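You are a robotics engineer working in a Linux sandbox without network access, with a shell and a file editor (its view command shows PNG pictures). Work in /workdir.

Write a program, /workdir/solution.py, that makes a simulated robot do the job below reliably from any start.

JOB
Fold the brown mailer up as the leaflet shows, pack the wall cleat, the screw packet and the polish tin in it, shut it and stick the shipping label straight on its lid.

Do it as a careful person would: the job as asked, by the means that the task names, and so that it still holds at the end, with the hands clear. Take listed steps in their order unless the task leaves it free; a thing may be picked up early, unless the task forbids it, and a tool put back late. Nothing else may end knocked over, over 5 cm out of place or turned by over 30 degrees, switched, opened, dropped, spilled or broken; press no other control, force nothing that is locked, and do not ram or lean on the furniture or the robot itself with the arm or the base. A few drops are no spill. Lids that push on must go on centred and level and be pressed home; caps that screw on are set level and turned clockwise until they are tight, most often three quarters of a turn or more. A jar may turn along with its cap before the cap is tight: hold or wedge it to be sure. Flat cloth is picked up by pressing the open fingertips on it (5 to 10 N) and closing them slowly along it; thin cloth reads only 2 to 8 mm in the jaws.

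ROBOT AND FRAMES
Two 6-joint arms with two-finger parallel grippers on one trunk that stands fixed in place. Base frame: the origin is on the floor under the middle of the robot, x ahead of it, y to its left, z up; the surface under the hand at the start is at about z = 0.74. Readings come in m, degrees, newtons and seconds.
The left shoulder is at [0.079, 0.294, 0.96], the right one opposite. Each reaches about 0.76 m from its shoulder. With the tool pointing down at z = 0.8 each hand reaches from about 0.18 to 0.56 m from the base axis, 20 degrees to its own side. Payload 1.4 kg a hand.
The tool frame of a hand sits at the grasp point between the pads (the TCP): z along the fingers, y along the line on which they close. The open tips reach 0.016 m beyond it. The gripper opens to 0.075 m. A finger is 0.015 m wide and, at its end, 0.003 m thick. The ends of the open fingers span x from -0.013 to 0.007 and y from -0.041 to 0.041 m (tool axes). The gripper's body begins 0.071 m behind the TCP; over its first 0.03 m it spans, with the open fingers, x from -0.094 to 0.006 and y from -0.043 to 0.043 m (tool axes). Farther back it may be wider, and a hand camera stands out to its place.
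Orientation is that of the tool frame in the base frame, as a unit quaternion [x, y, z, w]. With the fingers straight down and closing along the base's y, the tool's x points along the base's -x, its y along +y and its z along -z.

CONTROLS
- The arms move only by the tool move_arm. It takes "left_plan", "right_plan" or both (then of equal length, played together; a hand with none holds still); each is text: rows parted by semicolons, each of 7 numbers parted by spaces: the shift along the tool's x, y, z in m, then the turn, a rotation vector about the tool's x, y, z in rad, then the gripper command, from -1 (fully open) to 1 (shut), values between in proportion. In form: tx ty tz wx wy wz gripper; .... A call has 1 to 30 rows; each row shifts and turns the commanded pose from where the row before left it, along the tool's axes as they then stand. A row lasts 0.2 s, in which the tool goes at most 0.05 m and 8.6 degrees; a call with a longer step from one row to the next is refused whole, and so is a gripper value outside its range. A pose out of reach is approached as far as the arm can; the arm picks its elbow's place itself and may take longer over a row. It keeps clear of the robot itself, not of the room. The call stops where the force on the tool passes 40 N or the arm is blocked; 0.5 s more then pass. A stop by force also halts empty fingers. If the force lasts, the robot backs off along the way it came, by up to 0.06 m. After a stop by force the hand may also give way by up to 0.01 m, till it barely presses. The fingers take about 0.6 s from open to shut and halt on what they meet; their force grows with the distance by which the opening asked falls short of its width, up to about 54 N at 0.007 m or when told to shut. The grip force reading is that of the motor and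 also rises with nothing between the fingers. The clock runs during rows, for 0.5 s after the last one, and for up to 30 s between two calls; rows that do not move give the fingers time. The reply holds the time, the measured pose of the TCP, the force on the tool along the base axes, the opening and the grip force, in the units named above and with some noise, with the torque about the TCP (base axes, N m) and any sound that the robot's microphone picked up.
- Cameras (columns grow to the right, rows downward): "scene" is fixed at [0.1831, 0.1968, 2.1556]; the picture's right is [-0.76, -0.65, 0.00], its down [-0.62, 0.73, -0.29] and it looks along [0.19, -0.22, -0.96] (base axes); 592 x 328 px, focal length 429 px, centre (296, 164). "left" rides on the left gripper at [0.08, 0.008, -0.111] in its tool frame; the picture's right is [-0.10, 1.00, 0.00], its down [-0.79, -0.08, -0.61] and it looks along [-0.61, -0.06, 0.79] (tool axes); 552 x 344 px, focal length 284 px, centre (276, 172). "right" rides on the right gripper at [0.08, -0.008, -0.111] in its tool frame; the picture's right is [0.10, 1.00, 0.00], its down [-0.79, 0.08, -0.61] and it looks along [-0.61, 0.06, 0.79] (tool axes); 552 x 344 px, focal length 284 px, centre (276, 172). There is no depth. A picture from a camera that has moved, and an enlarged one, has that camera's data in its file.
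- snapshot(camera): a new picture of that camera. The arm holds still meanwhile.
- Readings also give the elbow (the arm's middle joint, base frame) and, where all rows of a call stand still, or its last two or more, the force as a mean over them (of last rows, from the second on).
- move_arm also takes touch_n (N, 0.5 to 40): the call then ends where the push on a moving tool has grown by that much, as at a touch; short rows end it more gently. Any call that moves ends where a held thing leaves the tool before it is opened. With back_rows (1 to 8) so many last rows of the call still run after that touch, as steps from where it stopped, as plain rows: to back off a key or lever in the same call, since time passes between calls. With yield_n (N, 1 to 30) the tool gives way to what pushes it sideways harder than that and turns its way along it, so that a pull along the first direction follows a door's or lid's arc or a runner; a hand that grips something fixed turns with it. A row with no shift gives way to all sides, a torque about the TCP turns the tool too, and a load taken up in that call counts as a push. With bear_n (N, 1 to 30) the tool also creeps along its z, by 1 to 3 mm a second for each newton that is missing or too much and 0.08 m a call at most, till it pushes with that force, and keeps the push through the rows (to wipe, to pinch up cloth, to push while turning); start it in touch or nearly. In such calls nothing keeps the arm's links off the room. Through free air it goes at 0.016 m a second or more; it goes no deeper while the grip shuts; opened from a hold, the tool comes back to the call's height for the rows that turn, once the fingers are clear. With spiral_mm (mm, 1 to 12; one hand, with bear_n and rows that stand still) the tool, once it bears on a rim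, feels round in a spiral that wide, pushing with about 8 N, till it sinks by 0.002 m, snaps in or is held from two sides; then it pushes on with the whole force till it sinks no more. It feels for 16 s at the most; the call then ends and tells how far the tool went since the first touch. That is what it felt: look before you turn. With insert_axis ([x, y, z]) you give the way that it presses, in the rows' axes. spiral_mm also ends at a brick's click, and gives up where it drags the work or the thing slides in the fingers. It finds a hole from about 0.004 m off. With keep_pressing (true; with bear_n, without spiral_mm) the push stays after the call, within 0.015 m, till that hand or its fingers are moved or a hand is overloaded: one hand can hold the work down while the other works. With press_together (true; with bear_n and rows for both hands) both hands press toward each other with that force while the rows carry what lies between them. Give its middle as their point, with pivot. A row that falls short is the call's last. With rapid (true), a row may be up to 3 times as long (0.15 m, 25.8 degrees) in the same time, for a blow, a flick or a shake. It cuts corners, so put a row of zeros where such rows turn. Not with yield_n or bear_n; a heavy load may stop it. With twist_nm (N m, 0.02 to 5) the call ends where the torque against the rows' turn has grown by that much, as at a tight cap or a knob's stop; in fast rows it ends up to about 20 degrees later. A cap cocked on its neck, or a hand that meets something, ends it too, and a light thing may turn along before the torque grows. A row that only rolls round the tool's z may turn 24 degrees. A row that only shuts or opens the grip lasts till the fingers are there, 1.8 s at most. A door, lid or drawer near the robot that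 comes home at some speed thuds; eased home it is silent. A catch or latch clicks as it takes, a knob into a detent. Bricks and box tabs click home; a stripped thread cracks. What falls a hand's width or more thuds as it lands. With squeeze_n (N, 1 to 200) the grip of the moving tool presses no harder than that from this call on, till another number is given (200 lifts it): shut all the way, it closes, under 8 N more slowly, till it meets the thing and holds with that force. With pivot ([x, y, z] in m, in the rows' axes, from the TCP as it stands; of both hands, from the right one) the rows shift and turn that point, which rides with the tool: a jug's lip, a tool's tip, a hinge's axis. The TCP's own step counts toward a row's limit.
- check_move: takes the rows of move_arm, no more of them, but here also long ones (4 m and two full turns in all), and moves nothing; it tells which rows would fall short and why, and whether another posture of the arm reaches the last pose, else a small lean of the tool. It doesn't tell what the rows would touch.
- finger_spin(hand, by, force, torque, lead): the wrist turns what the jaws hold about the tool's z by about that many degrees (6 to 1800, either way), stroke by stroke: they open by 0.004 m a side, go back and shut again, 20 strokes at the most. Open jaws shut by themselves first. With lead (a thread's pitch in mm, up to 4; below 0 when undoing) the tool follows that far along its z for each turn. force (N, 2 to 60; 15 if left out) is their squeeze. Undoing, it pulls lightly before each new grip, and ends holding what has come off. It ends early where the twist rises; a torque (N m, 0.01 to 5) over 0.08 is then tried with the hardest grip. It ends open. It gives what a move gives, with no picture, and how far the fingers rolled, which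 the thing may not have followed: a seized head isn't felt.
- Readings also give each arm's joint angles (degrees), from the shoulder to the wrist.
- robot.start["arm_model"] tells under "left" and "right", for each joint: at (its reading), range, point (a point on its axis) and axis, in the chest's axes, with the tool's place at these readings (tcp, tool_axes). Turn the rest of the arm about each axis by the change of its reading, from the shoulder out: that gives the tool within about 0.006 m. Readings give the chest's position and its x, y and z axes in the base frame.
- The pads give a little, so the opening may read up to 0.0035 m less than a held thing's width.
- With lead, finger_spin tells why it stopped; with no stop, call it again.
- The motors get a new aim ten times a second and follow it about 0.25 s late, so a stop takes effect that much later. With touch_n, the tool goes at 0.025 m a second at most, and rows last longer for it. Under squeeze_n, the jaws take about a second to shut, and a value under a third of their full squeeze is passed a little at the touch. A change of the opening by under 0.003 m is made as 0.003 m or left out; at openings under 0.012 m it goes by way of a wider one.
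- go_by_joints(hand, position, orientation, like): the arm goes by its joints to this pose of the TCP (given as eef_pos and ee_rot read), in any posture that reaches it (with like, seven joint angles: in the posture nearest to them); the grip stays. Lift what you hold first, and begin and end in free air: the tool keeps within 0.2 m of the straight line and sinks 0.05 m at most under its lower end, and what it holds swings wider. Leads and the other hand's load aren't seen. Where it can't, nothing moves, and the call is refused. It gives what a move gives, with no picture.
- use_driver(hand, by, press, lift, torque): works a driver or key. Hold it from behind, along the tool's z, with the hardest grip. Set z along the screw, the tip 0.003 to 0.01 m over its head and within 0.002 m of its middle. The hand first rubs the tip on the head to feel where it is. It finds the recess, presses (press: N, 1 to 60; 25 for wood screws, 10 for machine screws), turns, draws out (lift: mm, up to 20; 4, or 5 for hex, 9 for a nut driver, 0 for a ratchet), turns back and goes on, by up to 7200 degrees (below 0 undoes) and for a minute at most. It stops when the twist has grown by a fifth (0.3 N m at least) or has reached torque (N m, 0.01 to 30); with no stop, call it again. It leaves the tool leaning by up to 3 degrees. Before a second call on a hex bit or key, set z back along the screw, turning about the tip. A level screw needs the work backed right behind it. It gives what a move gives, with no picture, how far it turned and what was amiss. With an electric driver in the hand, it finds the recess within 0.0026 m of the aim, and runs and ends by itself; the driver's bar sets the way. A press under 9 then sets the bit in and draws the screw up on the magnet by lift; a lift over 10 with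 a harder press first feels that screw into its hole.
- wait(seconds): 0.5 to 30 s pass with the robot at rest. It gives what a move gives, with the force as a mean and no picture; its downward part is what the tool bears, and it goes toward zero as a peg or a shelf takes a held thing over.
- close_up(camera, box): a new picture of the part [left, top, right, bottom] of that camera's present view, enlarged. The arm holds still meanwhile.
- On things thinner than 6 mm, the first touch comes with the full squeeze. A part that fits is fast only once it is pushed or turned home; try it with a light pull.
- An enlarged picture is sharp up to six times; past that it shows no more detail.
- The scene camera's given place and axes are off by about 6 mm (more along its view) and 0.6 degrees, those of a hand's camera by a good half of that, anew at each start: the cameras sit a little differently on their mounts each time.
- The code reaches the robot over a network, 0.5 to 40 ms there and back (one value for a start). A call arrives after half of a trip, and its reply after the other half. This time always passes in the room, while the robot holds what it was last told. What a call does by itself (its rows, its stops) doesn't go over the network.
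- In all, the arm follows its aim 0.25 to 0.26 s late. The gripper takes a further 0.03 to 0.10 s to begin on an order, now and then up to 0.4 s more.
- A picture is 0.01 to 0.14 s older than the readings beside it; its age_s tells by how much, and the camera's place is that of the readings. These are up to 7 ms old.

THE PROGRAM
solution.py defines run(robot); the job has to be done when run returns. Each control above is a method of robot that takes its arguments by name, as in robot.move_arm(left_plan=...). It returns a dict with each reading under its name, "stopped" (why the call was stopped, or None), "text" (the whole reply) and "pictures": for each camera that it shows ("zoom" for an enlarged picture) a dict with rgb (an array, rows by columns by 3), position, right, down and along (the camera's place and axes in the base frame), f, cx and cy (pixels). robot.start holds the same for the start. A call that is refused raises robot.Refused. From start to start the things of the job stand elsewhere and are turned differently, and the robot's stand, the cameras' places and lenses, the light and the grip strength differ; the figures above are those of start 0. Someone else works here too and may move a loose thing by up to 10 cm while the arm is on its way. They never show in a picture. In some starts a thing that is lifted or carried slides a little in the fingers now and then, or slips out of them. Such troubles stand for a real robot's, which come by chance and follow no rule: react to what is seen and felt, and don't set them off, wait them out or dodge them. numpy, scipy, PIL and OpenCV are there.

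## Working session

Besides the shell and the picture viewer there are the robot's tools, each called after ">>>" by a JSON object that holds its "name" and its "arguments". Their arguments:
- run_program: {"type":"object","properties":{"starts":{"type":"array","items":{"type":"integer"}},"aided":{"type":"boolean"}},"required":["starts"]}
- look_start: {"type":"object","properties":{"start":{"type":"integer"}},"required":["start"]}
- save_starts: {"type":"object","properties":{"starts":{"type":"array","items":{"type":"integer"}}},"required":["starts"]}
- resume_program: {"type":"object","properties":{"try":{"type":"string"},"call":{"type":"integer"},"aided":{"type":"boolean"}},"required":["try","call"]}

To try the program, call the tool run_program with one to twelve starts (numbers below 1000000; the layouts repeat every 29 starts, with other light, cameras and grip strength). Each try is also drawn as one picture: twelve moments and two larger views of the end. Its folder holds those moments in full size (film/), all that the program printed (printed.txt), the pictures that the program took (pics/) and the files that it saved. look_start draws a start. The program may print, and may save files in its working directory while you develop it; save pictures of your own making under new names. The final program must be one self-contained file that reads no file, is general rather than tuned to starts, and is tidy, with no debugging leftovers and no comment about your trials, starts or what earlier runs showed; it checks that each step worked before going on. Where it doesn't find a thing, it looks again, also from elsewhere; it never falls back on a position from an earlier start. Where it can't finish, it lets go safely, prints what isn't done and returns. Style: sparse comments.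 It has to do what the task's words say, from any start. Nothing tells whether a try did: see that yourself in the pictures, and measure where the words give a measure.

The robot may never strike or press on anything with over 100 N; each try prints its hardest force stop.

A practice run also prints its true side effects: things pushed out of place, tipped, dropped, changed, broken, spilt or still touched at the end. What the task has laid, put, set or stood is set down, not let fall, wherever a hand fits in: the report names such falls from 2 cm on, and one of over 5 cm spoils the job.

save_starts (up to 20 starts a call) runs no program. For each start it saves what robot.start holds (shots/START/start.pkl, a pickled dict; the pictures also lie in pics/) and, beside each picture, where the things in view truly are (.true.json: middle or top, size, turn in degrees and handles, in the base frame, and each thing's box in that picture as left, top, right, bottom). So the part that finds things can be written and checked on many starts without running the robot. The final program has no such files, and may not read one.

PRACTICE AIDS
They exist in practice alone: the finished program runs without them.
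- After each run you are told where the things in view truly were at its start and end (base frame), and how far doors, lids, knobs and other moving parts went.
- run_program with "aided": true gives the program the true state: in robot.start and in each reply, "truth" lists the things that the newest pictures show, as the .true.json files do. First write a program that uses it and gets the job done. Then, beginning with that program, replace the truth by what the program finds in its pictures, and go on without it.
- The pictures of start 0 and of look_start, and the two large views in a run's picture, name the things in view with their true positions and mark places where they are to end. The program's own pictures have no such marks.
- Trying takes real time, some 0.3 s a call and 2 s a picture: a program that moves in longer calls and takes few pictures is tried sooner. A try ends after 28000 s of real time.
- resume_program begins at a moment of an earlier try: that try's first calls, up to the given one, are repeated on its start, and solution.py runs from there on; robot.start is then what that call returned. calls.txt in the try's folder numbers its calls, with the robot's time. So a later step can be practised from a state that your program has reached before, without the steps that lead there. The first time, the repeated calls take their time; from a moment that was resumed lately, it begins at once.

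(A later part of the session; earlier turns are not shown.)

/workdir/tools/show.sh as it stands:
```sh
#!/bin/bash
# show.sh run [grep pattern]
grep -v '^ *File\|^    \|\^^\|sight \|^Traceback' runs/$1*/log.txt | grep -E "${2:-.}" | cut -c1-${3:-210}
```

```bash
cd /workdir && tools/show.sh 075_start5 'shove|end|seen|Look|STOP' | head -80; echo ------; tools/show.sh 075_start6 'shove|end|seen|Look|STOP' | head -60
```

```text
[47] seen [ 533.7 -102.5] 78.5 0.88 | (538 -93 80 0) 
[51] seen [ 533.7 -102.5] 78.5 0.87 | (538 -93 80 0) 
[66] seen [ 533.7 -102.5] 78.5 0.87 | (538 -93 80 0) 
[81] seen [ 533.7 -102.5] 78.5 0.88 | (538 -93 80 0) 
[84] shove 34 34 [-4.2  3.6 -1.1] [-8.9  7.  11.9] 39 [-7.2 -3.8 -0.3] [-4.8 -2.7 14.7] 27
[86]   end [ -2.5 -13.7   3.2] [-1.8  2.8  2.8] [-1.9 19.3  1.4] [-5.6 -6.   3.7] [365.   0.] -90.0
[95] seen [475.  -14.8] 125.3 0.81 | (477 -6 126 0) 
[98] shove 29 29 [-4.8  5.5 -1.4] [-0.5 -0.3 10.9] 27 [-5.3 -5.6 -0. ] [-2.6 -1.5 16. ] 27
[100]   end [ -6.6 -15.5   0.8] [-0.6  0.9  0.9] [ 4.9 16.6  2.3] [-6.4 -5.4  4. ] [365.   0.] -90.0
[109] seen [414.5   8.3] 143.4 0.71 | (416 15 145 0) 
[112] shove 28 28 [-4.4  2.7 -1. ] [ 4.4 -2.3  9.4] 15 [-4.1 -4.  -0. ] [ 0.  -0.6 14.5] 15
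[114]   end [  1.4 -18.4   0.9] [-2.6  3.8  1.1] [9.3 1.8 0.1] [4.7 6.8 7.5] [365.   0.] -90.0
[123] seen [384.5  33.4] 163.9 0.62 | (385 40 165 0) 
[126] shove 24 24 [-4.2  2.4 -1.1] [ 2.8 -2.4  8.5] 15 [-3.8 -4.1  0. ] [-0.3 -0.3 12.1] 15
[128]   end [  2.4 -17.7   0.8] [-3.   3.6  1.4] [ 8.1  0.4 -2.3] [4.6 7.6 5.9] [365.   0.] -90.0
[135] seen [346.9  32.1] 178.7 0.58 | (348 38 180 0) 
[138] shove 23 23 [-5.3  3.1 -1.4] [-4.1  3.4  5.2] 15 [-4.6 -4.1  0.1] [ 0.3 -2.  11.5] 15
[140]   end [  0.9 -19.3   0.8] [-2.7  2.1  2.2] [ 7.9  3.5 -2.3] [4.7 9.7 5.4] [365.   0.] -90.0
[147] seen [331.8  35.1] -169.9 0.63 | (333 40 -169 0) 
[150] shove 23 23 [-5.7  3.4 -1.2] [-1.8  1.9  4.7] 15 [-5.1 -3.6 -0.1] [-0.4  0.4 14.6] 15
[152]   end [-2.9  3.3 -1.6] [ 5.8 -2.8  7.7] [ 5.   8.4 -2.4] [7.9 0.4 5.3] [365.  -0.] -90.0
[161] seen [279.8  12.3] -146.9 0.64 | (281 16 -146 0) 
[164] shove 16 16 [-2.9  5.8 -0.3] [-0.2 -0.9  2.3] 15 [-7.3 -4.1 -0.5] [-5.2 -3.8 29.1] 27
  [165] STOPPED stopped in row 6 (right hand): the force on the tool passed its limit at 44 N (the readings are from after the stop); the commanded pose is now the measured one
Looking again, as stopped in row 6 (right hand): the force on the tool passed its limit at 44 N (the readings are from after the stop); the commanded pose is now the measured one
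[175] seen [283.8  11.4] -146.4 0.65 | (285 15 -145 0) 
[178] shove 16 16 [-6.5  5.9 -1.4] [-4.   2.5  5.7] 15 [-10.   -7.3  -2.9] [-7.4 -4.9 31.4] 27
  [179] STOPPED stopped in row 6 (right hand): the force on the tool passed its limit at 48 N (the readings are from after the stop); the commanded pose is now the measured one
Looking again, as stopped in row 6 (right hand): the force on the tool passed its limit at 48 N (the readings are from after the stop); the commanded pose is now the measured one
[189] seen [289.1  10.5] -146.2 0.66 | (290 15 -145 0) 
[192] shove 16 16 [-9.   5.7 -1.7] [ 0.3 -1.7  7.8] 15 [-9.9 -7.9 -1.3] [-3.9 -2.9 28.9] 15
[194]   end [-8.   4.3 -2. ] [ 6.7 -1.1  9.5] [ 1.9 -1.5 -1.9] [ 7.9 -1.3 12.8] [365.  -0.] -90.0
[203] seen [404.9  51.9] -123.5 0.85 | (406 59 -122 0) 
[206] shove 9 9 [-9.   6.3 -1.9] [-0.3  0.4  9.1] 15 [-7.4 -7.9 -1.2] [-3.7 -3.9 18.8] 15
[207]   end [-3.3  0.2 -2. ] [ 5.8 -0.2  6.9] [-0.8  6.6 -0.6] [-6.2  4.2 14.8] [365.   0.] -90.0
[216] seen [376.9  25.6] -106.0 0.88 | (378 32 -105 0) 
[219] shove 5 5 [-8.5  6.1 -2.3] [-5.2  2.1 10. ] 15 [-8.5 -8.2 -1. ] [-3.6 -3.7 22.3] 15
[220]   end [-2.4  1.4 -2. ] [ 6.2 -2.6 12. ] [-4.6 10.1 -0.4] [-5.1  6.4 14.1] [365.  -0.] -90.0
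[227] seen [369.5  20.8] -99.0 0.86 | (371 27 -98 0) 
[230] shove 3 3 [-8.2  5.6 -2.4] [-4.2  2.5  9.3] 15 [-7.7 -8.1 -1.1] [-0.9 -1.6 22.5] 15
[231]   end [-3.1 -2.4 -2.5] [ 5.3 -2.2 10.1] [-8.2  9.9 -0.3] [-6.9  5.6 15.9] [365.   0.] -90.0
[238] seen [366.2  18.1] -96.1 0.86 | (368 24 -95 0) 
[241] shove 3 3 [-8.8  5.5 -2.1] [-1.1  0.2  9.2] 15 [-7.8 -9.  -1.4] [-1.3 -0.4 24.7] 15
[242]   end [-5.6  1.1 -2.7] [ 5.  -3.3 10.7] [-11.5   9.6  -0.7] [-6.2  8.6 19.6] [365.   0.] -90.0
[249] seen [364.9  16. ] -94.2 0.84 | (367 22 -93 0) 
[252] shove 2 2 [-9.4  5.1 -2.1] [-0.8  0.9  8. ] 15 [-8.5 -8.  -1.3] [-3.4 -4.1 22.9] 15
[253]   end [-6.4  0.8 -1.8] [-0.6  5.8  7. ] [-13.4   6.5  -1.8] [-4.8  6.9 20.6] [365.  -0.] -90.0
------
[44] seen [444.8 -47.7] -123.5 0.85 | (439 -43 -123 0) 
[48] seen [444.8 -47.7] -123.5 0.86 | (439 -43 -123 0) 
[64] seen [444.8 -47.7] -123.5 0.86 | (439 -43 -123 0) 
[79] seen [444.8 -47.7] -123.5 0.86 | (439 -43 -123 0) 
[81] shove 12 12 [-6.9  3.2 -6.6] [-7.2  2.5  6.5] 39
[83]   end [-22.5  10.4 -16.7] [ 4.1 -1.4 -1.3] [574.1 272.4] 172.6
[89] seen [444.8 -47.7] -123.5 0.87 | (439 -43 -123 0) 
Looking again, as no hand reaches the thing to slide it
[93] seen [444.8 -47.6] -123.5 0.86 | (439 -43 -123 0) 
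Looking again, as no hand reaches the thing to slide it
[97] seen [444.9 -47.7] -123.5 0.87 | (439 -43 -123 0) 
Looking again, as no hand reaches the thing to slide it
[101] seen [444.8 -47.7] -123.5 0.86 | (439 -43 -123 0) 
Looking again, as no hand reaches the thing to slide it
[105] seen [444.8 -47.7] -123.5 0.85 | (439 -43 -123 0) 
Looking again, as no hand reaches the thing to slide it
[109] seen [444.8 -47.7] -123.5 0.86 | (439 -43 -123 0) 
Looking again, as no hand reaches the thing to slide it
[113] seen [444.8 -47.7] -123.5 0.87 | (439 -43 -123 0) 
Looking again, as no hand reaches the thing to slide it
[117] seen [444.8 -47.7] -123.5 0.86 | (439 -43 -123 0) 
Looking again, as no hand reaches the thing to slide it
[121] seen [444.8 -47.7] -123.5 0.85 | (439 -43 -123 0) 
Looking again, as no hand reaches the thing to slide it
[125] seen [444.8 -47.7] -123.5 0.85 | (439 -43 -123 0) 
Looking again, as no hand reaches the thing to slide it
[129] seen [444.8 -47.7] -123.5 0.86 | (439 -43 -123 0) 
Looking again, as no hand reaches the thing to slide it
[133] seen [444.8 -47.7] -123.5 0.87 | (439 -43 -123 0) 
Looking again, as no hand reaches the thing to slide it
[137] seen [444.8 -47.7] -123.5 0.86 | (439 -43 -123 0) 
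Looking again, as no hand reaches the thing to slide it
```

```bash
cd /workdir && wc -l src/*.py && cat src/k_job.py src/h_pack.py
```

```text
   115 src/a_geom.py
    97 src/b_arm.py
   130 src/c_mailer.py
   213 src/d_vision.py
    59 src/d_wares.py
   107 src/d_xlabel.py
   191 src/e_rig.py
   106 src/f_calib.py
   173 src/f_plan.py
   293 src/g_fold.py
   176 src/h_pack.py
    86 src/i_shut.py
   147 src/j_label.py
   150 src/k_job.py
     2 src/x1.py
    32 src/x_base.py
    99 src/x_dev.py
  2176 total


# ---------------------------------------------------------------- the job

def is_at(mailer, place, distance=0.012, angle=4):
    d = gap(mailer.place, place)
    return norm(d[:2]) < distance and abs(np.degrees(d[5])) < angle


class Job:
    def __init__(self, robot):
        self.rig = Rig(robot)
        self.mailer = self.stations = None

    def see(self, angles=None, *free):
        self.mailer = observe(self.rig, self.mailer.folded(angles or {}), *free)

    def attempt(self, move, *args):
        """Makes a move; if it goes wrong the hands come home, so that what has come of it can be seen."""
        try:
            move(self.rig, *args)
        except Trouble as trouble:
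            print(f'Looking again, as {trouble}')
            free_hands(self.rig, self.mailer)

    def look_round(self):
        rig = self.rig
        views = [View(rig.robot.start['pictures']['scene'], rig.gain['scene'])]
        rig.move({hand: [(parked(hand), JAW)] for hand in HANDS}, rest=1)
        views.append(rig.look('scene'))
        rig.bench = Bench(views)
        rig.bench.label = label = locate_label(rig)
        for _ in range(3):
            self.mailer, agrees = calibrate(rig)
            if agrees:
                break
        else:
            raise Trouble('the cameras and the arms do not agree')
        pixels = views[0].project(apply(label, vec((0, 0, 0), (0.05, 0, 0))))
        for view in views:
            view.T = rig.scene.T
        rig.bench = Bench(views)
        middle, side = views[0].on_level(pixels, FEEDER_TOP)
        rig.bench.label = pose(axes(EZ, side - middle), middle)
        self.stations = Stations(rig.bench)

    def lay_out(self):
        rig, stations = self.rig, self.stations
        holds = [hold for middle in (0.01, 0.06) for hold in two_holds(vec(0, middle, CARD), 0.1, range(0, 360, 20))]
        for _ in range(16):
            locate_items(rig, ITEMS, self.mailer)
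            self.see()
            route = blank_route(rig.bench, self.mailer.place, stations.flat)
            box = Mailer(stations.packing, FORMED)
            move = Staging(rig, self.mailer, box, route, (stations.flat, stations.folding)).next_move()
            if move:
                self.attempt(rearrange, self.mailer, *move)
            elif is_at(self.mailer, stations.flat):
                return
            else:
                self.attempt(shove, route, holds)
        raise Trouble('the flat mailer does not get to where it can be folded')

    def fold_back(self):
        for hand in HANDS:
            crease_back_ear(self.rig, self.mailer, hand)
            self.see({f'{hand} back ear': 92}, f'{hand} back ear')
        crease_back_wall(self.rig, self.mailer, self.stations.folding)
        self.see({'back': 45}, 'back')

    def fold_front(self):
        crease_front_wall(self.rig, self.mailer)
        self.see({'front': 85}, 'front')
        for hand in HANDS:
            crease_front_ear(self.rig, self.mailer, hand)
            self.see({f'{hand} front ear': 92}, 'front', f'{hand} front ear')

    def fold_sides(self):
        rig = self.rig
        right = Side(rig, self.mailer, 'right')
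        pinch_ear(right, 44, (30, 38))
        swing_back_wall(right, 44, 44, 88, (30, 38))
        self.see({'back': 88}, 'back')
        roll_side_wall(rig, self.mailer, 'left')
        let_go(right)
        right.go(parked('right'))
        slide(rig, self.mailer, self.stations.last_wall, 'left')
        self.see({name: angle for name, angle in FORMED.items() if name.startswith('left')}, 'back', 'front')
        roll_side_wall(rig, self.mailer, 'right')
        let_go(Side(rig, self.mailer, 'left'))
        withdraw(rig, 'left')
        slide(rig, self.mailer, self.stations.packing, 'right')
        let_go(Side(rig, self.mailer, 'right'), 0.04, 0.085)
        rig.go('right', parked('right'))
        self.see(FORMED, 'lid')

    def pack(self):
        rig, loose = self.rig, list(ITEMS)
        for _ in range(12):
            locate_items(rig, loose, self.mailer)
            name = loose[0]
            grasp = best_grasp(rig, name, rig.bench.items[name], self.mailer, LEANS[name])
            move = None if grasp else Staging(rig, self.mailer, self.mailer).next_move()
            if grasp:
                self.attempt(carry, name, grasp, self.mailer)
            elif move:
                self.attempt(rearrange, self.mailer, *move)
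            else:
                raise Trouble(f'the {name} is out of reach')
            self.see({}, 'lid')
            if is_packed(rig, self.mailer, name):
                del loose[0], rig.bench.items[name]
            if not loose:
                return
        raise Trouble(f'the {loose[0]} does not get into the box')

    def fold_lid(self):
        rig = self.rig
        move_box(rig, self.mailer, self.stations.shutting)
        self.see({}, 'lid')
        for hand in HANDS:
            crease_wing(rig, self.mailer, hand)
            self.see({f'{hand} wing': 93}, 'lid', 'tuck', f'{hand} wing')
        crease_tuck(rig, self.mailer)
        self.see({'lid': -5, 'tuck': 84}, 'lid', 'tuck')

    def shut(self):
        shut_lid(self.rig, self.mailer)
        self.see({'lid': 91, 'back': 91, 'tuck': 90})

    def label(self):
        rig = self.rig
        rig.bench.label = label = locate_label(rig)
        pinch, take, lay, spot, place = plan_label(rig, label, self.mailer.place)
        dbg_note('plan', pinch.roll, pinch.lean, take, lay, heading(spot), place[:2, 3] * 1000, heading(place))
        for _ in range(3):
            if not is_at(self.mailer, place):
                route = [blend(self.mailer.place, place, t) for t in np.linspace(0, 1, 9)]
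                shove(rig, route, two_holds(EZ * LABEL_SPOT[2, 3], 0.07, (160, 180, 200)))
                self.see()
        take_label(rig, label, pinch, take)
        lay_label(rig, pinch, lay, self.mailer.place @ spot)
        smooth_label(rig, self.mailer.place @ LABEL_SPOT)
        self.see()
        frame = self.mailer.place @ spot
        stuck, share = on_feeder(rig, frame)
        dbg_note('stuck', round(share, 2), gap(frame, stuck)[:3] * 1000, np.degrees(gap(frame, stuck)[3:]))


STEPS = (Job.look_round, Job.lay_out, Job.fold_back, Job.fold_front, Job.fold_sides, Job.pack, Job.fold_lid, Job.shut, Job.label)


# ---------------------------------------------------------------- sliding, carrying and packing

SURE = 0.75  # how well a shape must fit for an item to count as found
BERTHS = {'wall cleat': (0, 36, 90, 21), 'screw packet': (-44, -14, 90, 0), 'polish tin': (38, -25, 0, 0)}


def following(rig, hand, points, mailer):
    """The longest run of poses, all leaning alike, that puts a hand's shut fingers on these points; and its merit."""
    best = ([], 0)
    for yaw, lean in itertools.product((-20, -50, 10), (15, 27, 39)):  # leaning more, the pads would not touch
        poses = [tool(leaning(SIDE[hand] * yaw, lean), point, CORNER) for point in points]
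        rooms = list(itertools.takewhile(lambda room: room > 7, (rig.ease(hand, T, mailer, 0) for T in poses)))
        merit = min(rooms + [36]) / 12 - lean / 30
        if len(rooms) + merit > len(best[0]) + best[1]:
            best = (poses[:len(rooms)], merit)
    return best


def shove(rig, route, holds, mailer=None, force=5):
    """Presses fingertips on a thing and slides it along as much of a route as they can follow.

    Each of the holds names a spot on the thing for one hand or for both; the best one is used."""
    best = (-np.inf, None)
    for hold in holds:
        paths, merits = zip(*[following(rig, hand, [apply(T, spot) for T in route], mailer) for hand, spot in hold.items()])
        stages = list(itertools.takewhile(lambda poses: len(poses) == 1 or apart(rig, *poses) > 30, zip(*paths)))
        score = len(stages) + min(merits) - (100 * norm(hold['left'][:2]) if len(hold) == 1 else 0)
        if len(stages) > 1 and score > best[0]:
            best = (score, dict(zip(hold, zip(*stages))))
    paths = best[1]
    if paths is None:
        raise Trouble('no hand reaches the thing to slide it')

    def dragging(hand, A, B):
        way = unit(B[:3, 3] - A[:3, 3] - EZ * 0.2 * MM)
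        return rig.arm[hand].pushing(shifted(B, way * 5 * MM), force * (0.9 * way - EZ), CORNER)

    for hand, path in paths.items():
        travel(rig, hand, shifted(path[0], EZ * 0.04), mailer, 0)
    rig.move({hand: [shifted(path[0], EZ * 0.008), rig.arm[hand].pushing(path[0], -EZ * force, CORNER)]
              for hand, path in paths.items()}, step=0.008, rest=1)
    dbg_note('shove', len(paths['left']), len(route), *[((apply(rig.where(h), TIP) - apply(p[0], TIP)) * 1000, rig.force(h), round(np.degrees(np.arccos(-p[0][2, 2])))) for h, p in paths.items()])
    rig.move({hand: [dragging(hand, A, B) for A, B in zip(path, path[1:])] for hand, path in paths.items()}, step=0.011, rest=1)
    dbg_note('  end', *[((apply(rig.where(h), TIP) - apply(p[-1], TIP)) * 1000, rig.force(h)) for h, p in paths.items()], route[len(paths['left']) - 1][:2, 3] * 1000, heading(route[len(paths['left']) - 1]))
    rig.move({hand: [shifted(rig.where(hand), EZ * 0.06)] for hand in paths}, step=0.015)
    for hand in paths:
        travel(rig, hand, parked(hand), mailer, JAW)


def two_holds(middle, reach, angles):
    return [{hand: middle + SIDE[hand] * reach * vec(cosd(a), sind(a), 0) for hand in HANDS} for a in angles]


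def move_box(rig, mailer, place):
    side = Side(rig, mailer, 'right')
    grip_wall(side)
    slide(rig, mailer, place, 'right')
    let_go(side, 0.04, 0.085)
    side.go(parked('right'))


def locate_items(rig, names, mailer):
    """Finds items from above or with the left hand's camera, which moves on while one stays hidden."""
    bench, missing = rig.bench, list(names)
    for aside in (vec(0, 0, 0), vec(-0.03, -0.12, 0.06), vec(0.06, 0.06, 0.06), vec(-0.06, 0.02, 0.02)):
        travel(rig, 'left', shifted(parked('left'), aside), mailer, JAW)
        views = [rig.look('left'), rig.look('scene')]
        for name in list(missing):
            place, fit = max((find_item(view, name, bench) for view in views), key=lambda found: found[1])
            dbg_item(rig, name, place, fit)
            if fit > SURE:
                bench.items[name] = place
                missing.remove(name)
        if not missing:
            return
    raise Trouble(f'the {missing[0]} is not to be seen')


def pick(rig, name, T, mailer):
    """Grips an item with the left hand, whose pose T is set right by a last look and returned."""
    arm, width, place = rig.arm['left'], ITEMS[name][0] * MM, rig.bench.items[name]
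    travel(rig, 'left', shifted(T, EZ * 0.07 + T[:3, 0] * 0.025), mailer, JAW)
    seen, fit = find_item(rig.look('left'), name, rig.bench)
    dbg_item(rig, name, seen, fit)
    if fit < SURE or norm(seen[:3, 3] - place[:3, 3]) > 0.015:
        raise Trouble(f'the {name} is no longer where it was')
    twist = 0 if name == 'polish tin' else wrap(heading(seen) - heading(place), 180)
    T = tool(turn(EZ, twist) @ T[:3, :3], seen[:3, 3] + EZ * MM)
    rig.go('left', (shifted(T, EZ * 0.025), width + 0.02), step=0.02, rest=1)
    rig.go('left', arm.pushing(T, -EZ * 2), step=0.008, rest=1)
    dbg_note('low', (apply(rig.where('left'), TIP) - apply(T, TIP)) * 1000, rig.force('left'))
    if apply(rig.where('left'), TIP)[2] > TABLE + 0.008:
        raise Trouble(f'the fingers do not get down round the {name}')
    rig.go('left', (rig.goal('left'), 0), rest=6, squeeze_n=30)
    dbg_note('held', rig.width('left') * 1000)
    if not is_held(rig, name):
        raise Trouble(f'the {name} is not in the fingers')
    return T


def is_held(rig, name):
    return rig.grip['left'] == 1 and abs(rig.width('left') / MM + 1 - ITEMS[name][0]) < 4


def set_down(rig, name, T, mailer):
    travel(rig, 'left', shifted(T, EZ * 0.035), mailer)
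    extra = settle(rig, 'left', shifted(T, EZ * 0.012), 0, 3 * MM)
    rig.go('left', shifted(T, extra + EZ * 2 * MM), step=0.005, rest=1)
    dbg_note('set', (apply(rig.where('left'), TIP) - apply(T, TIP)) * 1000, rig.force('left'))
    rig.go('left', (rig.goal('left'), ITEMS[name][0] * MM + 0.016), rest=3, squeeze_n=200)
    rig.go('left', shifted(T, extra + EZ * 0.06), step=0.015)


def carry(rig, name, grasp, mailer, goal=None):
    """Takes an item to a place on the table or, with no place given, into the box; failing that, back."""
    T = pick(rig, name, grasp[0], mailer)
    try:
        rig.go('left', shifted(T, EZ * 0.01), shifted(T, EZ * 0.035), step=0.012)
        if goal is None:
            put_in(rig, mailer, name, grasp[1])
        else:
            set_down(rig, name, tool(leaning(heading(goal) - 90, grasp[1]), goal[:3, 3] + EZ * MM), mailer)
    except Trouble:
        if is_held(rig, name):
            rig.go('left', shifted(rig.where('left'), EZ * (0.03 if goal is not None else 0.09)), step=0.015)
            set_down(rig, name, T, mailer)
        raise


def rearrange(rig, mailer, name, grasp, goal):
    """Carries an item to a place or, with no grasp, drags it by some shifts."""
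    dbg_note('stage', name, goal[:2, 3] * 1000 if grasp else goal[-1] * 1000)
    if grasp:
        carry(rig, name, grasp, mailer, goal)
    else:
        route = [shifted(rig.bench.items[name], shift) for shift in [np.zeros(3)] + goal]
        spots = np.vstack([np.zeros(3), 0.7 * footprint(name, np.eye(4))[::2]]) + EZ * THICK
        shove(rig, route, [{'left': spot} for spot in spots], mailer)


def put_in(rig, mailer, name, lean):
    x, y, yaw, tilt = BERTHS[name]
    level = mailer.place[:3, :3] @ leaning(90 - yaw, lean)
    R = turn(mailer.way(1, 0), tilt) @ level
    width = ITEMS[name][0]

    def raised(z):
        return tool(R, mailer.at(x, y - z * np.tan(np.radians(tilt)), 3 + z + width / 2 * sind(tilt)))

    gate, rim = tool(level, mailer.at(-250, -20, 120)), shifted(raised(105), mailer.way(-70, -10) * MM)
    travel(rig, 'left', gate, mailer)
    rig.go('left', rim, raised(95), step=0.03, rest=1)
    extra = settle(rig, 'left', raised(28), 0)
    rig.go('left', shifted(raised(2), extra), step=0.007, rest=1)
    dbg_note('down', tipat(rig, mailer, 'left'), rig.force('left'), extra * 1000, rig.width('left') * 1000)
    rig.go('left', (shifted(raised(2), extra), (width + 6 + tilt / 4) * MM), rest=3, squeeze_n=200)
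    rig.go('left', shifted(raised(25), extra), step=0.01)
    rig.go('left', raised(95), rim, gate, step=0.03)
    travel(rig, 'left', parked('left'), mailer, JAW)


def share_in_box(view, mailer, name):
    """How much of an item's face the camera sees on the box's floor."""
    step = 2 * MM
    floor = apply(mailer.place, grid((-0.095, -0.062), (0.095, 0.062), step, THICK))
    area = cv2.contourArea(np.float32(item_outline(name)[:, :2]))
    return view.sample(np.float32(item_mask(view, name)), view.project(floor), 0).sum() * step ** 2 / area


def is_packed(rig, mailer, name):
    """Looks into the box from above and, if the item does not show, with the left hand's camera."""
    share = share_in_box(rig.zoom(rim_points(mailer)[RIM_PANEL == 0], 0.04), mailer, name)
    dbg_note('in box', name, round(share, 2))
    return share > 0.3
```

```bash
cd /workdir && cat src/a_geom.py src/b_arm.py src/c_mailer.py src/e_rig.py
```

```text
"""Folds a roll-end mailer, packs it, shuts it and labels it with two arms."""
import heapq
import itertools

import cv2
import numpy as np
from scipy.ndimage import map_coordinates
from scipy.optimize import least_squares
from scipy.spatial.transform import Rotation

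MM = 0.001
TABLE = 0.74
HANDS = ('left', 'right')
SIDE = {'left': 1, 'right': -1}
OTHER = {'left': 'right', 'right': 'left'}
EX, EY, EZ = np.eye(3)


class Trouble(Exception):
    """A step did not work."""


def vec(*values):
    return np.array(values, float)


def norm(v):
    return float(np.linalg.norm(v))


def unit(v):
    return np.asarray(v, float) / norm(v)


def cosd(a):
    return np.cos(np.radians(a))


def sind(a):
    return np.sin(np.radians(a))


def wrap(degrees, period=360):
    return (degrees + period / 2) % period - period / 2


def rot(rotvec):
    return cv2.Rodrigues(np.asarray(rotvec, float))[0]


def rotvec(matrix):
    return Rotation.from_matrix(matrix).as_rotvec()


def turn(axis, degrees):
    return rot(unit(axis) * np.radians(degrees))


def pose(R=None, p=(0, 0, 0)):
    T = np.eye(4)
    T[:3, 3] = p
    if R is not None:
        T[:3, :3] = R
    return T


def inv(T):
    return pose(T[:3, :3].T, -T[:3, :3].T @ T[:3, 3])


def apply(T, points):
    return np.asarray(points, float) @ T[:3, :3].T + T[:3, 3]


def about(point, axis, degrees):
    R = turn(axis, degrees)
    return pose(R, point - R @ point)


def shifted(T, d):
    return pose(T[:3, :3], T[:3, 3] + d)


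def nudge(x):
    return pose(rot(x[3:6]), x[:3])


def gap(A, B):
    """Shift and rotation vector that lead from pose A to pose B, in A's axes."""
    D = inv(A) @ B
    return np.r_[D[:3, 3], rotvec(D[:3, :3])]


def blend(A, B, t):
    R = A[:3, :3] @ rot(t * rotvec(A[:3, :3].T @ B[:3, :3]))
    return pose(R, A[:3, 3] + t * (B[:3, 3] - A[:3, 3]))


def axes(z, x):
    z = unit(z)
    x = unit(np.asarray(x, float) - z * np.dot(x, z))
    return np.c_[x, np.cross(z, x), z]


def on_table(x, y, yaw):
    return pose(turn(EZ, yaw), (x, y, TABLE))


def flat(points, z=0.0):
    return np.c_[points, np.full(len(points), z)]


def heading(T):
    return float(np.degrees(np.arctan2(T[1, 0], T[0, 0])))


# ---------------------------------------------------------------- arms

TIP = vec(0, 0, 16) * MM
CORNER = vec(5, 0, 16) * MM  # where leaning fingertips touch
JAW = 0.075
MOVING = [0, 1, 3, 4, 5, 6]


FINGER = np.array([(x, y, z) for z in np.linspace(16, -55, 9) for y in (0, 2.5 + (16 - z) / 4)
                   for x in np.linspace(np.interp(-z, (-16, 35, 55), (-6, -58, -94)), 6, 4)]) * MM
PALM = np.array([(x, y, z) for x in np.linspace(-94, 6, 5) for y in np.linspace(-45, 45, 4) for z in (-64, -95)]
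                + [(x, y, z) for x in (35, 65, 95) for y in (-21, 21) for z in (-96, -126)]) * MM


def tool(R, at, point=TIP):
    """The hand's pose with axes R that puts its given point at a place."""
    return pose(R, np.asarray(at, float) - R @ point)


class Arm:
    """Closed-form kinematics of one arm, with the offsets of its joint readings."""

    def __init__(self, hand, start):
        model = start['arm_model'][hand]
        points = np.array(model['point'])[MOVING] + start['chest position']
        self.hand, self.side = hand, SIDE[hand]
        self.limits = np.radians(np.array(model['range'])[MOVING])
        self.base = vec(points[0, 0], points[0, 1], points[1, 2])
        self.offset = np.zeros(6)
        self.lift = 0.0
        self.mount = np.eye(4)

    SHOULDER, UPPER, FORE, WRIST = 0.02, 0.264, vec(0.245, 0.06), 0.074
    HAND = vec(0.044, 0, 0.1663)
    STIFFNESS = vec(200, 250, 200, 16, 16, 9)

    def chain(self, q):
        """Tool pose and the places of shoulder, elbow, wrist pitch and wrist yaw."""
        R1 = rot(EZ * (-self.side * q[0]))
        shoulder = self.base + R1[:, 0] * self.SHOULDER
        elbow = shoulder + R1 @ vec(np.sin(q[1]), 0, np.cos(q[1])) * self.UPPER
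        R3 = R1 @ rot(EY * (q[1] + q[2] - np.pi / 2))
        pitch = elbow + R3 @ vec(self.FORE[0], 0, self.FORE[1])
        R4 = R3 @ rot(EY * q[3])
        wrist = pitch + R4[:, 0] * self.WRIST
        R = R4 @ rot(EZ * (self.side * (q[4] - np.pi / 2))) @ rot(EX * (-self.side * q[5])) @ np.c_[-EZ, EY, EX]
        return pose(R, wrist + R @ self.HAND), (shoulder, elbow, pitch, wrist), R4

    def forward(self, q):
        return self.chain(q)[0]

    def inverse(self, T):
        """Joint angles for a pose, and how far inside their ranges they are (degrees)."""
        R = T[:3, :3]
        w = T[:3, 3] - R @ self.HAND - self.base
        yaw = np.arctan2(w[1], w[0])
        R = rot(-EZ * yaw) @ R
        pitch = np.pi / 2 + np.arctan2(-R[0, 2], -R[2, 2])
        swing = np.arcsin(np.clip(R[1, 2], -1, 1))
        rest = rot(-EZ * swing) @ rot(-EY * pitch) @ R
        roll = np.arctan2(rest[2, 1], rest[1, 1])
        x = np.hypot(w[0], w[1]) - self.SHOULDER - self.WRIST * np.cos(pitch)
        z = w[2] + self.WRIST * np.sin(pitch)
        fore, reach = norm(self.FORE), np.hypot(x, z)
        c = (reach ** 2 - self.UPPER ** 2 - fore ** 2) / (2 * self.UPPER * fore)
        bend = np.arccos(np.clip(c, -1, 1))
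        q1 = np.arctan2(x, z) - np.arctan2(fore * np.sin(bend), self.UPPER + fore * np.cos(bend))
        q2 = bend + np.arctan2(self.FORE[1], self.FORE[0])
        q = vec(-self.side * yaw, q1, q2, pitch - q1 - q2 + np.pi / 2,
                np.pi / 2 + self.side * swing, -self.side * roll)
        room = np.minimum(q - self.offset - self.limits[:, 0], self.limits[:, 1] - q + self.offset).min()
        return q, float(np.degrees(min(room, 0.6 * (bend - 0.15) - max(c - 1, 0))))

    def to_true(self, T):
        return shifted(self.forward(self.inverse(T)[0] + self.offset), EZ * self.lift)

    def to_read(self, T):
        return self.forward(self.inverse(shifted(T, -EZ * self.lift))[0] - self.offset)

    def room(self, T):
        return self.inverse(T)[1]

    def pushing(self, T, force, point=TIP):
        """The pose to ask of the soft joints so that the hand, standing at T, pushes with a force."""
        q = self.inverse(T)[0]
        here = apply(self.forward(q), point)
        torque = [(apply(self.forward(q + d), point) - here) @ force / 1e-5 for d in np.eye(6) * 1e-5]
        return self.forward(q + torque / self.STIFFNESS)

    def spheres(self, T, jaw):
        """Centres and radii that stand for the hand, the wrist and the forearm."""
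        _, (_, elbow, pitch, wrist), R = self.chain(self.inverse(T)[0])
        hand = np.vstack([(FINGER + EY * jaw / 2) * (1, s, 1) for s in (-1, 1)] + [PALM])
        links = np.vstack([np.linspace(elbow, pitch, 7), np.linspace(pitch, wrist + T[:3, 2] * 0.05, 5),
                           wrist + R[:, 2] * 0.04, wrist + R[:, 2] * 0.075])
        return np.vstack([apply(T, hand), links]), np.r_[np.zeros(len(hand)), np.full(len(links), 0.035)]

# ---------------------------------------------------------------- the mailer's shape

CARD = 3 * MM


def both_sides(half):
    return half + [(-x, y) for x, y in half[::-1]]


def blank_panels():
    """name: (parent, hinge point, hinge axis, outline). x runs to the right, y to the lid; mm."""
    panels = {
        'floor': (None, (0, 0), (1, 0), both_sides([(103.3, -65.6), (103.3, 65.6)])),
        'front': ('floor', (0, -65.6), (-1, 0), both_sides([(100.4, -134.3), (100.4, -65.6)])),
        'back': ('floor', (0, 65.6), (1, 0), both_sides([(100.4, 65.6), (100.4, 134.5)])),
        'lid': ('back', (0, 134.5), (1, 0), both_sides([(92.4, 134.5), (92.4, 262.4)])),
        'tuck': ('lid', (0, 262.4), (1, 0), both_sides(
            [(87.5, 262.4), (87.5, 303), (85.8, 311.5), (81, 318.8), (74, 323.7), (65.5, 325.4)])),
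    }
    ear = [(100.4, 69), (157.5, 69), (161.5, 73), (161.5, 117), (137, 130.4), (100.4, 132.7)]
    sided = {
        'outer': ('floor', 103.3, [(103.3, -66.8), (172.4, -66.8), (172.4, 66.8), (103.3, 66.8)]),
        'top': ('outer', 172.4, [(172.4, -62.6), (179.1, -62.4), (179.1, 62.4), (172.4, 62.6)]),
        'inner': ('top', 179.1, [(179.1, -62.4), (246.4, -60), (246.4, -48), (249.4, -46), (249.4, -24),
                                 (246.4, -22), (246.4, 22), (249.4, 24), (249.4, 46), (246.4, 48),
                                 (246.4, 60), (179.1, 62.4)]),
        'back ear': ('back', 100.4, ear),
        'front ear': ('front', 100.4, [(x, -y) for x, y in ear[::-1]]),
        'wing': ('lid', 92.4, [(92.4, 138), (103, 139.8), (112, 143.5), (121, 149.8), (130, 158.5), (138, 168.5),
                               (145, 179.5), (152, 191.5), (152, 234.8), (92.4, 255.5)]),
    }
    for name, (parent, x, outline) in sided.items():
        for hand in HANDS:
            s = -SIDE[hand]
            panels[f'{hand} {name}'] = (f'{hand} {parent}' if parent in sided else parent, (s * x, 0), (0, -s),
                                        [(s * u, v) for u, v in outline][::s])
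    return {name: (parent, vec(*point, 1.5) * MM, vec(*axis, 0), np.array(outline, float) * MM)
            for name, (parent, point, axis, outline) in panels.items()}


PANELS = blank_panels()
NAMES = list(PANELS)
FORMED = {'front': 88, 'back': 89} | {f'{hand} {part}': angle for hand in HANDS for part, angle in (
    ('front ear', 90), ('back ear', 90), ('outer', 90), ('top', 80), ('inner', 100))}


def inside(outline, points):
    """Which of the 2-D points lie within a polygon."""
    a, b = outline, np.roll(outline, -1, 0)
    x, y = points[..., 0, None], points[..., 1, None]
    spans = (a[:, 1] > y) != (b[:, 1] > y)
    cross = a[:, 0] + (y - a[:, 1]) * (b[:, 0] - a[:, 0]) / (b[:, 1] - a[:, 1] + 1e-12)
    return (spans & (x < cross)).sum(-1) % 2 == 1


def distance_to(outline, points):
    """How far 2-D points lie outside a polygon."""
    a, d = outline, np.roll(outline, -1, 0) - outline
    t = np.clip(((points[:, None] - a) * d).sum(-1) / (d * d).sum(-1), 0, 1)
    return np.linalg.norm(points[:, None] - a - t[..., None] * d, axis=-1).min(1) * ~inside(outline, points)


def rim_samples(step=4 * MM):
    """Points on the cut edges: panel index, place and outward normal in the flat blank."""
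    index, places, normals = [], [], []
    for k, name in enumerate(NAMES):
        outline = PANELS[name][3]
        for a, b in zip(outline, np.roll(outline, -1, 0)):
            if norm(b - a) < 5 * MM:
                continue
            count, along = max(1, int(norm(b - a) / step)), unit(b - a)
            for t in (np.arange(count) + 0.5) / count:
                index.append(k)
                places.append(np.r_[a + t * (b - a), CARD / 2])
                normals.append((along[1], -along[0], 0))
    return np.array(index), np.array(places), np.array(normals)


RIM_PANEL, RIM, RIM_OUT = rim_samples()


class Mailer:
    """Where the mailer's floor lies and how far each panel is folded (degrees)."""

    def __init__(self, place, angles=None):
        self.place = place
        self.angles = dict.fromkeys(NAMES, 0.0) | (angles or {})

    def folded(self, angles):
        return Mailer(self.place, self.angles | angles)

    def frames(self):
        frames = {}
        for name, (parent, point, axis, _) in PANELS.items():
            frames[name] = frames[parent] @ about(point, axis, self.angles[name]) if parent else self.place
        return frames

    def corners(self):
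        return {name: apply(frame, flat(PANELS[name][3], CARD / 2)) for name, frame in self.frames().items()}

    def at(self, x, y, z=0.0, panel='floor'):
        frame = self.place if panel == 'floor' else self.frames()[panel]
        return apply(frame, vec(x, y, z) * MM)

    def way(self, x, y, z=0.0):
        return self.place[:3, :3] @ vec(x, y, z)

    def clearance(self, centres, radii):
        """The least room between spheres and the panels that stand up."""
        least = np.inf
        for name, frame in self.frames().items():
            if frame[2, 2] < 0.95:
                p = apply(inv(frame), centres)
                least = min(least, (np.hypot(distance_to(PANELS[name][3], p[:, :2]), p[:, 2] - CARD / 2) - radii).min())
        return least - CARD / 2

    def hidden(self, eye, points, frames, but=None):
        """Which points have card between them and the eye."""
        covered = np.zeros(len(points), bool)
        for k, name in enumerate(NAMES):
            back = inv(frames[name])
            e, p = apply(back, eye), apply(back, points)
            t = (CARD / 2 - e[2]) / (p[:, 2] - e[2] + 1e-12)
            before = (t > 0) & ((1 - t) * np.linalg.norm(p - e, axis=1) > 2 * MM)
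            if but is not None:
                before &= but != k
            covered[before] |= inside(PANELS[name][3], (e + t[:, None] * (p - e))[before, :2])
        return covered


# ---------------------------------------------------------------- moving

DOWN = axes(-EZ, -EX)


def grip_for(width):
    return float(np.clip(1 - 2 * width / JAW, -1, 1))


class Rig:
    """The robot in calibrated coordinates."""

    def __init__(self, robot):
        self.robot, self.reply = robot, robot.start
        self.arm = {hand: Arm(hand, robot.start) for hand in HANDS}
        self.aim = {hand: self.read(hand) for hand in HANDS}
        self.grip = dict.fromkeys(HANDS, -1.0)
        self.bench = None
        pictures = robot.start['pictures']
        self.gain = {camera: balance(picture['rgb']) for camera, picture in pictures.items()}
        self.scene = View(pictures['scene'])
        for hand in HANDS:
            self.arm[hand].camera = inv(self.read(hand)) @ View(pictures[hand]).given

    def read(self, hand):
        return pose(Rotation.from_quat(self.reply[hand + '_ee_rot']).as_matrix(), self.reply[hand + '_eef_pos'])

    def where(self, hand):
        return self.arm[hand].to_true(self.read(hand))

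    def goal(self, hand):
        return self.arm[hand].to_true(self.aim[hand])

    def force(self, hand):
        return np.array(self.reply.get(hand + '_mean force', self.reply[hand + '_contact_force']))

    def width(self, hand):
        return self.reply[hand + '_grip_width']

    def ease(self, hand, T, mailer=None, jaw=JAW):
        """The least of a hand's room to the things about it (mm) and to its joints' ends."""
        arm = self.arm[hand]
        centres, radii = arm.spheres(T, jaw)
        radii = radii - (np.linalg.norm(centres - T[:3, 3], axis=1) < 0.025 + jaw / 2) * 8 * MM
        trunk = np.maximum(centres[:, 0] - 0.162, centres[:, 2] - 0.862)
        rooms = [(trunk - radii).min(), (centres[:, 2] - radii - TABLE)[2 * len(FINGER):].min()]
        rooms += [thing.clearance(centres, radii) for thing in (mailer, self.bench) if thing]
        return min(min(rooms) / MM, 3 * arm.room(T))

    def move(self, paths, step=0.04, swing=7.5, rest=0, **options):
        """Plays lists of poses, or of (pose, jaw width), one list for each hand."""
        tracks = {hand: [] for hand in paths}
        last = {hand: self.goal(hand) for hand in paths}
        for k in range(max(map(len, paths.values()))):
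            legs, count = {}, 1
            for hand, path in paths.items():
                target = path[min(k, len(path) - 1)]
                if isinstance(target, tuple):
                    target, self.grip[hand] = target[0], grip_for(target[1])
                d = gap(last[hand], target)
                count = max(count, int(np.ceil(max(norm(d[:3]) / step, np.degrees(norm(d[3:])) / swing) - 1e-3)))
                legs[hand] = target
            for hand, target in legs.items():
                tracks[hand] += [(self.arm[hand].to_read(blend(last[hand], target, (i + 1) / count)), self.grip[hand])
                                 for i in range(count)]
                last[hand] = target
        for track in tracks.values():
            track += track[-1:] * rest
        self.play(tracks, **options)

    def play(self, tracks, **options):
        while any(tracks.values()):
            plans, aim = {}, dict(self.aim)
            for hand, track in tracks.items():
                rows = []
                for target, grip in track[:30]:
                    d = gap(aim[hand], target)
                    d *= min(1, 0.0495 / (norm(d[:3]) + 1e-9), 0.149 / (norm(d[3:]) + 1e-9))
                    rows.append(' '.join(f'{v:.6f}' for v in (*d, grip)))
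                    aim[hand] = aim[hand] @ nudge(d)
                plans[hand + '_plan'] = ';'.join(rows)
                del track[:30]
            try:
                self.reply = self.robot.move_arm(**plans, **options)
            except self.robot.Refused as refusal:
                raise Trouble(f'a move was refused: {refusal}') from None
            self.aim = aim
            if self.reply['stopped'] or 'out of reach' in self.reply['text']:
                self.aim |= {hand: self.read(hand) for hand in tracks}
                raise Trouble(self.reply['stopped'] or 'a pose was out of reach')

    def go(self, hand, *path, **options):
        self.move({hand: list(path)}, **options)

    def pause(self, seconds):
        self.reply = self.robot.wait(seconds=seconds)

    def look(self, camera, box=None):
        if box is None:
            picture = self.robot.snapshot(camera=camera)['pictures'][camera]
        else:
            picture = self.robot.close_up(camera=camera, box=[int(v) for v in box])['pictures']['zoom']
        if self.gain[camera] is None:
            self.gain[camera] = balance(picture['rgb'])
        view = View(picture, self.gain[camera])
        if camera == 'scene':
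            view.T = self.scene.T
        else:
            arm = self.arm[camera]
            view.read = view.given @ inv(arm.camera)
            view.hand = arm.to_true(view.read)
            view.T = view.hand @ arm.camera @ arm.mount
        return view

    def zoom(self, points, margin=0.02):
        """An enlarged picture of the scene camera that holds these points."""
        pixels = self.scene.project(points)
        pad = margin * self.scene.f / norm(np.mean(points, 0) - self.scene.T[:3, 3])
        size = self.scene.size
        half = size / 2 * np.clip(((np.ptp(pixels, axis=0) + 2 * pad) / size).max(), 1 / 6, 1)
        middle = np.clip((pixels.min(0) + pixels.max(0)) / 2, half, size - half)
        return self.look('scene', np.r_[middle - half, middle + half])



def parked(hand):
    return tool(turn(EZ, SIDE[hand] * 5) @ DOWN, (0.27, SIDE[hand] * 0.32, 0.96))


def apart(rig, left, right):
    """The room between the two arms at these poses (mm)."""
    (a, r), (b, s) = rig.arm['left'].spheres(left, 0), rig.arm['right'].spheres(right, 0.01)
    return (np.linalg.norm(a[:, None] - b, axis=2) - r[:, None] - s).min() / MM


def settle(rig, hand, T, jaw, tolerance=2 * MM):
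    """Brings the fingertips to T; returns the shift that makes up for the joints' sag."""
    extra = np.zeros(3)
    for _ in range(3):
        rig.go(hand, (shifted(T, extra), jaw), step=0.015, rest=1)
        short = apply(T, TIP) - apply(rig.where(hand), TIP)
        if norm(short) < tolerance:
            break
        extra += 0.8 * short
    return extra


def travel(rig, hand, target, mailer=None, jaw=None):
    """Goes to a pose by the roomiest of a few ways, turning as the joints would."""
    arm, start = rig.arm[hand], rig.goal(hand)
    a, b, shift = arm.inverse(start)[0], arm.inverse(target)[0], target[:3, 3] - start[:3, 3]
    shares = np.linspace(0, 1, 3 + int(max(norm(shift) / 0.03, np.degrees(np.abs(b - a)).max() / 6.5)))[1:]
    line = [pose(arm.forward(a + t * (b - a))[:3, :3], start[:3, 3] + t * shift) for t in shares[:-1]]
    best = (-np.inf, None)
    for z, (x, y) in itertools.product((0, 0.05), ((0, 0), (0, 0.05), (-0.05, 0.1), (-0.08, 0), (0.05, 0))):
        way = [shifted(T, np.sin(np.pi * t) * vec(x, arm.side * y, z)) for T, t in zip(line, shares)]
        least = min(rig.ease(hand, T, mailer) for T in way)
        if least > best[0] + 3:
            best = (least, way)
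        if least > 30:
            break
    dbg_travel(hand, best[0])
    rig.go(hand, *[T if jaw is None else (T, jaw) for T in best[1] + [target]], rest=1)


def free_hands(rig, mailer):
    """Opens the fingers a little, backs them out of whatever they were at and brings the hands home."""
    for hand in HANDS:
        for way in (-rig.where(hand)[:3, 2] * 0.06, EZ * 0.06, EZ * 0.1):
            T = rig.where(hand)
            if norm(T[:3, 3] - parked(hand)[:3, 3]) < 0.02:
                break
            try:
                rig.go(hand, (T, min(rig.width(hand) + 0.014, JAW)), rest=2, squeeze_n=200)
                rig.go(hand, shifted(T, way), step=0.012)
                travel(rig, hand, parked(hand), mailer, JAW)
            except Trouble:
                continue


def observe(rig, mailer, *free):
    """Looks where the mailer lies now and how the named panels stand."""
    seen, share = refit([rig.zoom(rim_points(mailer))], mailer, free)
    if share < 0.5:
        guess, _ = find_mailer(rig.look('scene'), mailer, range(-180, 180, 3))
        seen, share = max((seen, share), refit([rig.zoom(rim_points(guess))], guess, free), key=lambda fit: fit[1])
    dbg_seen(rig, seen, share, free)
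    if share < 0.3:
        raise Trouble('the mailer does not look as it should')
    return seen
```

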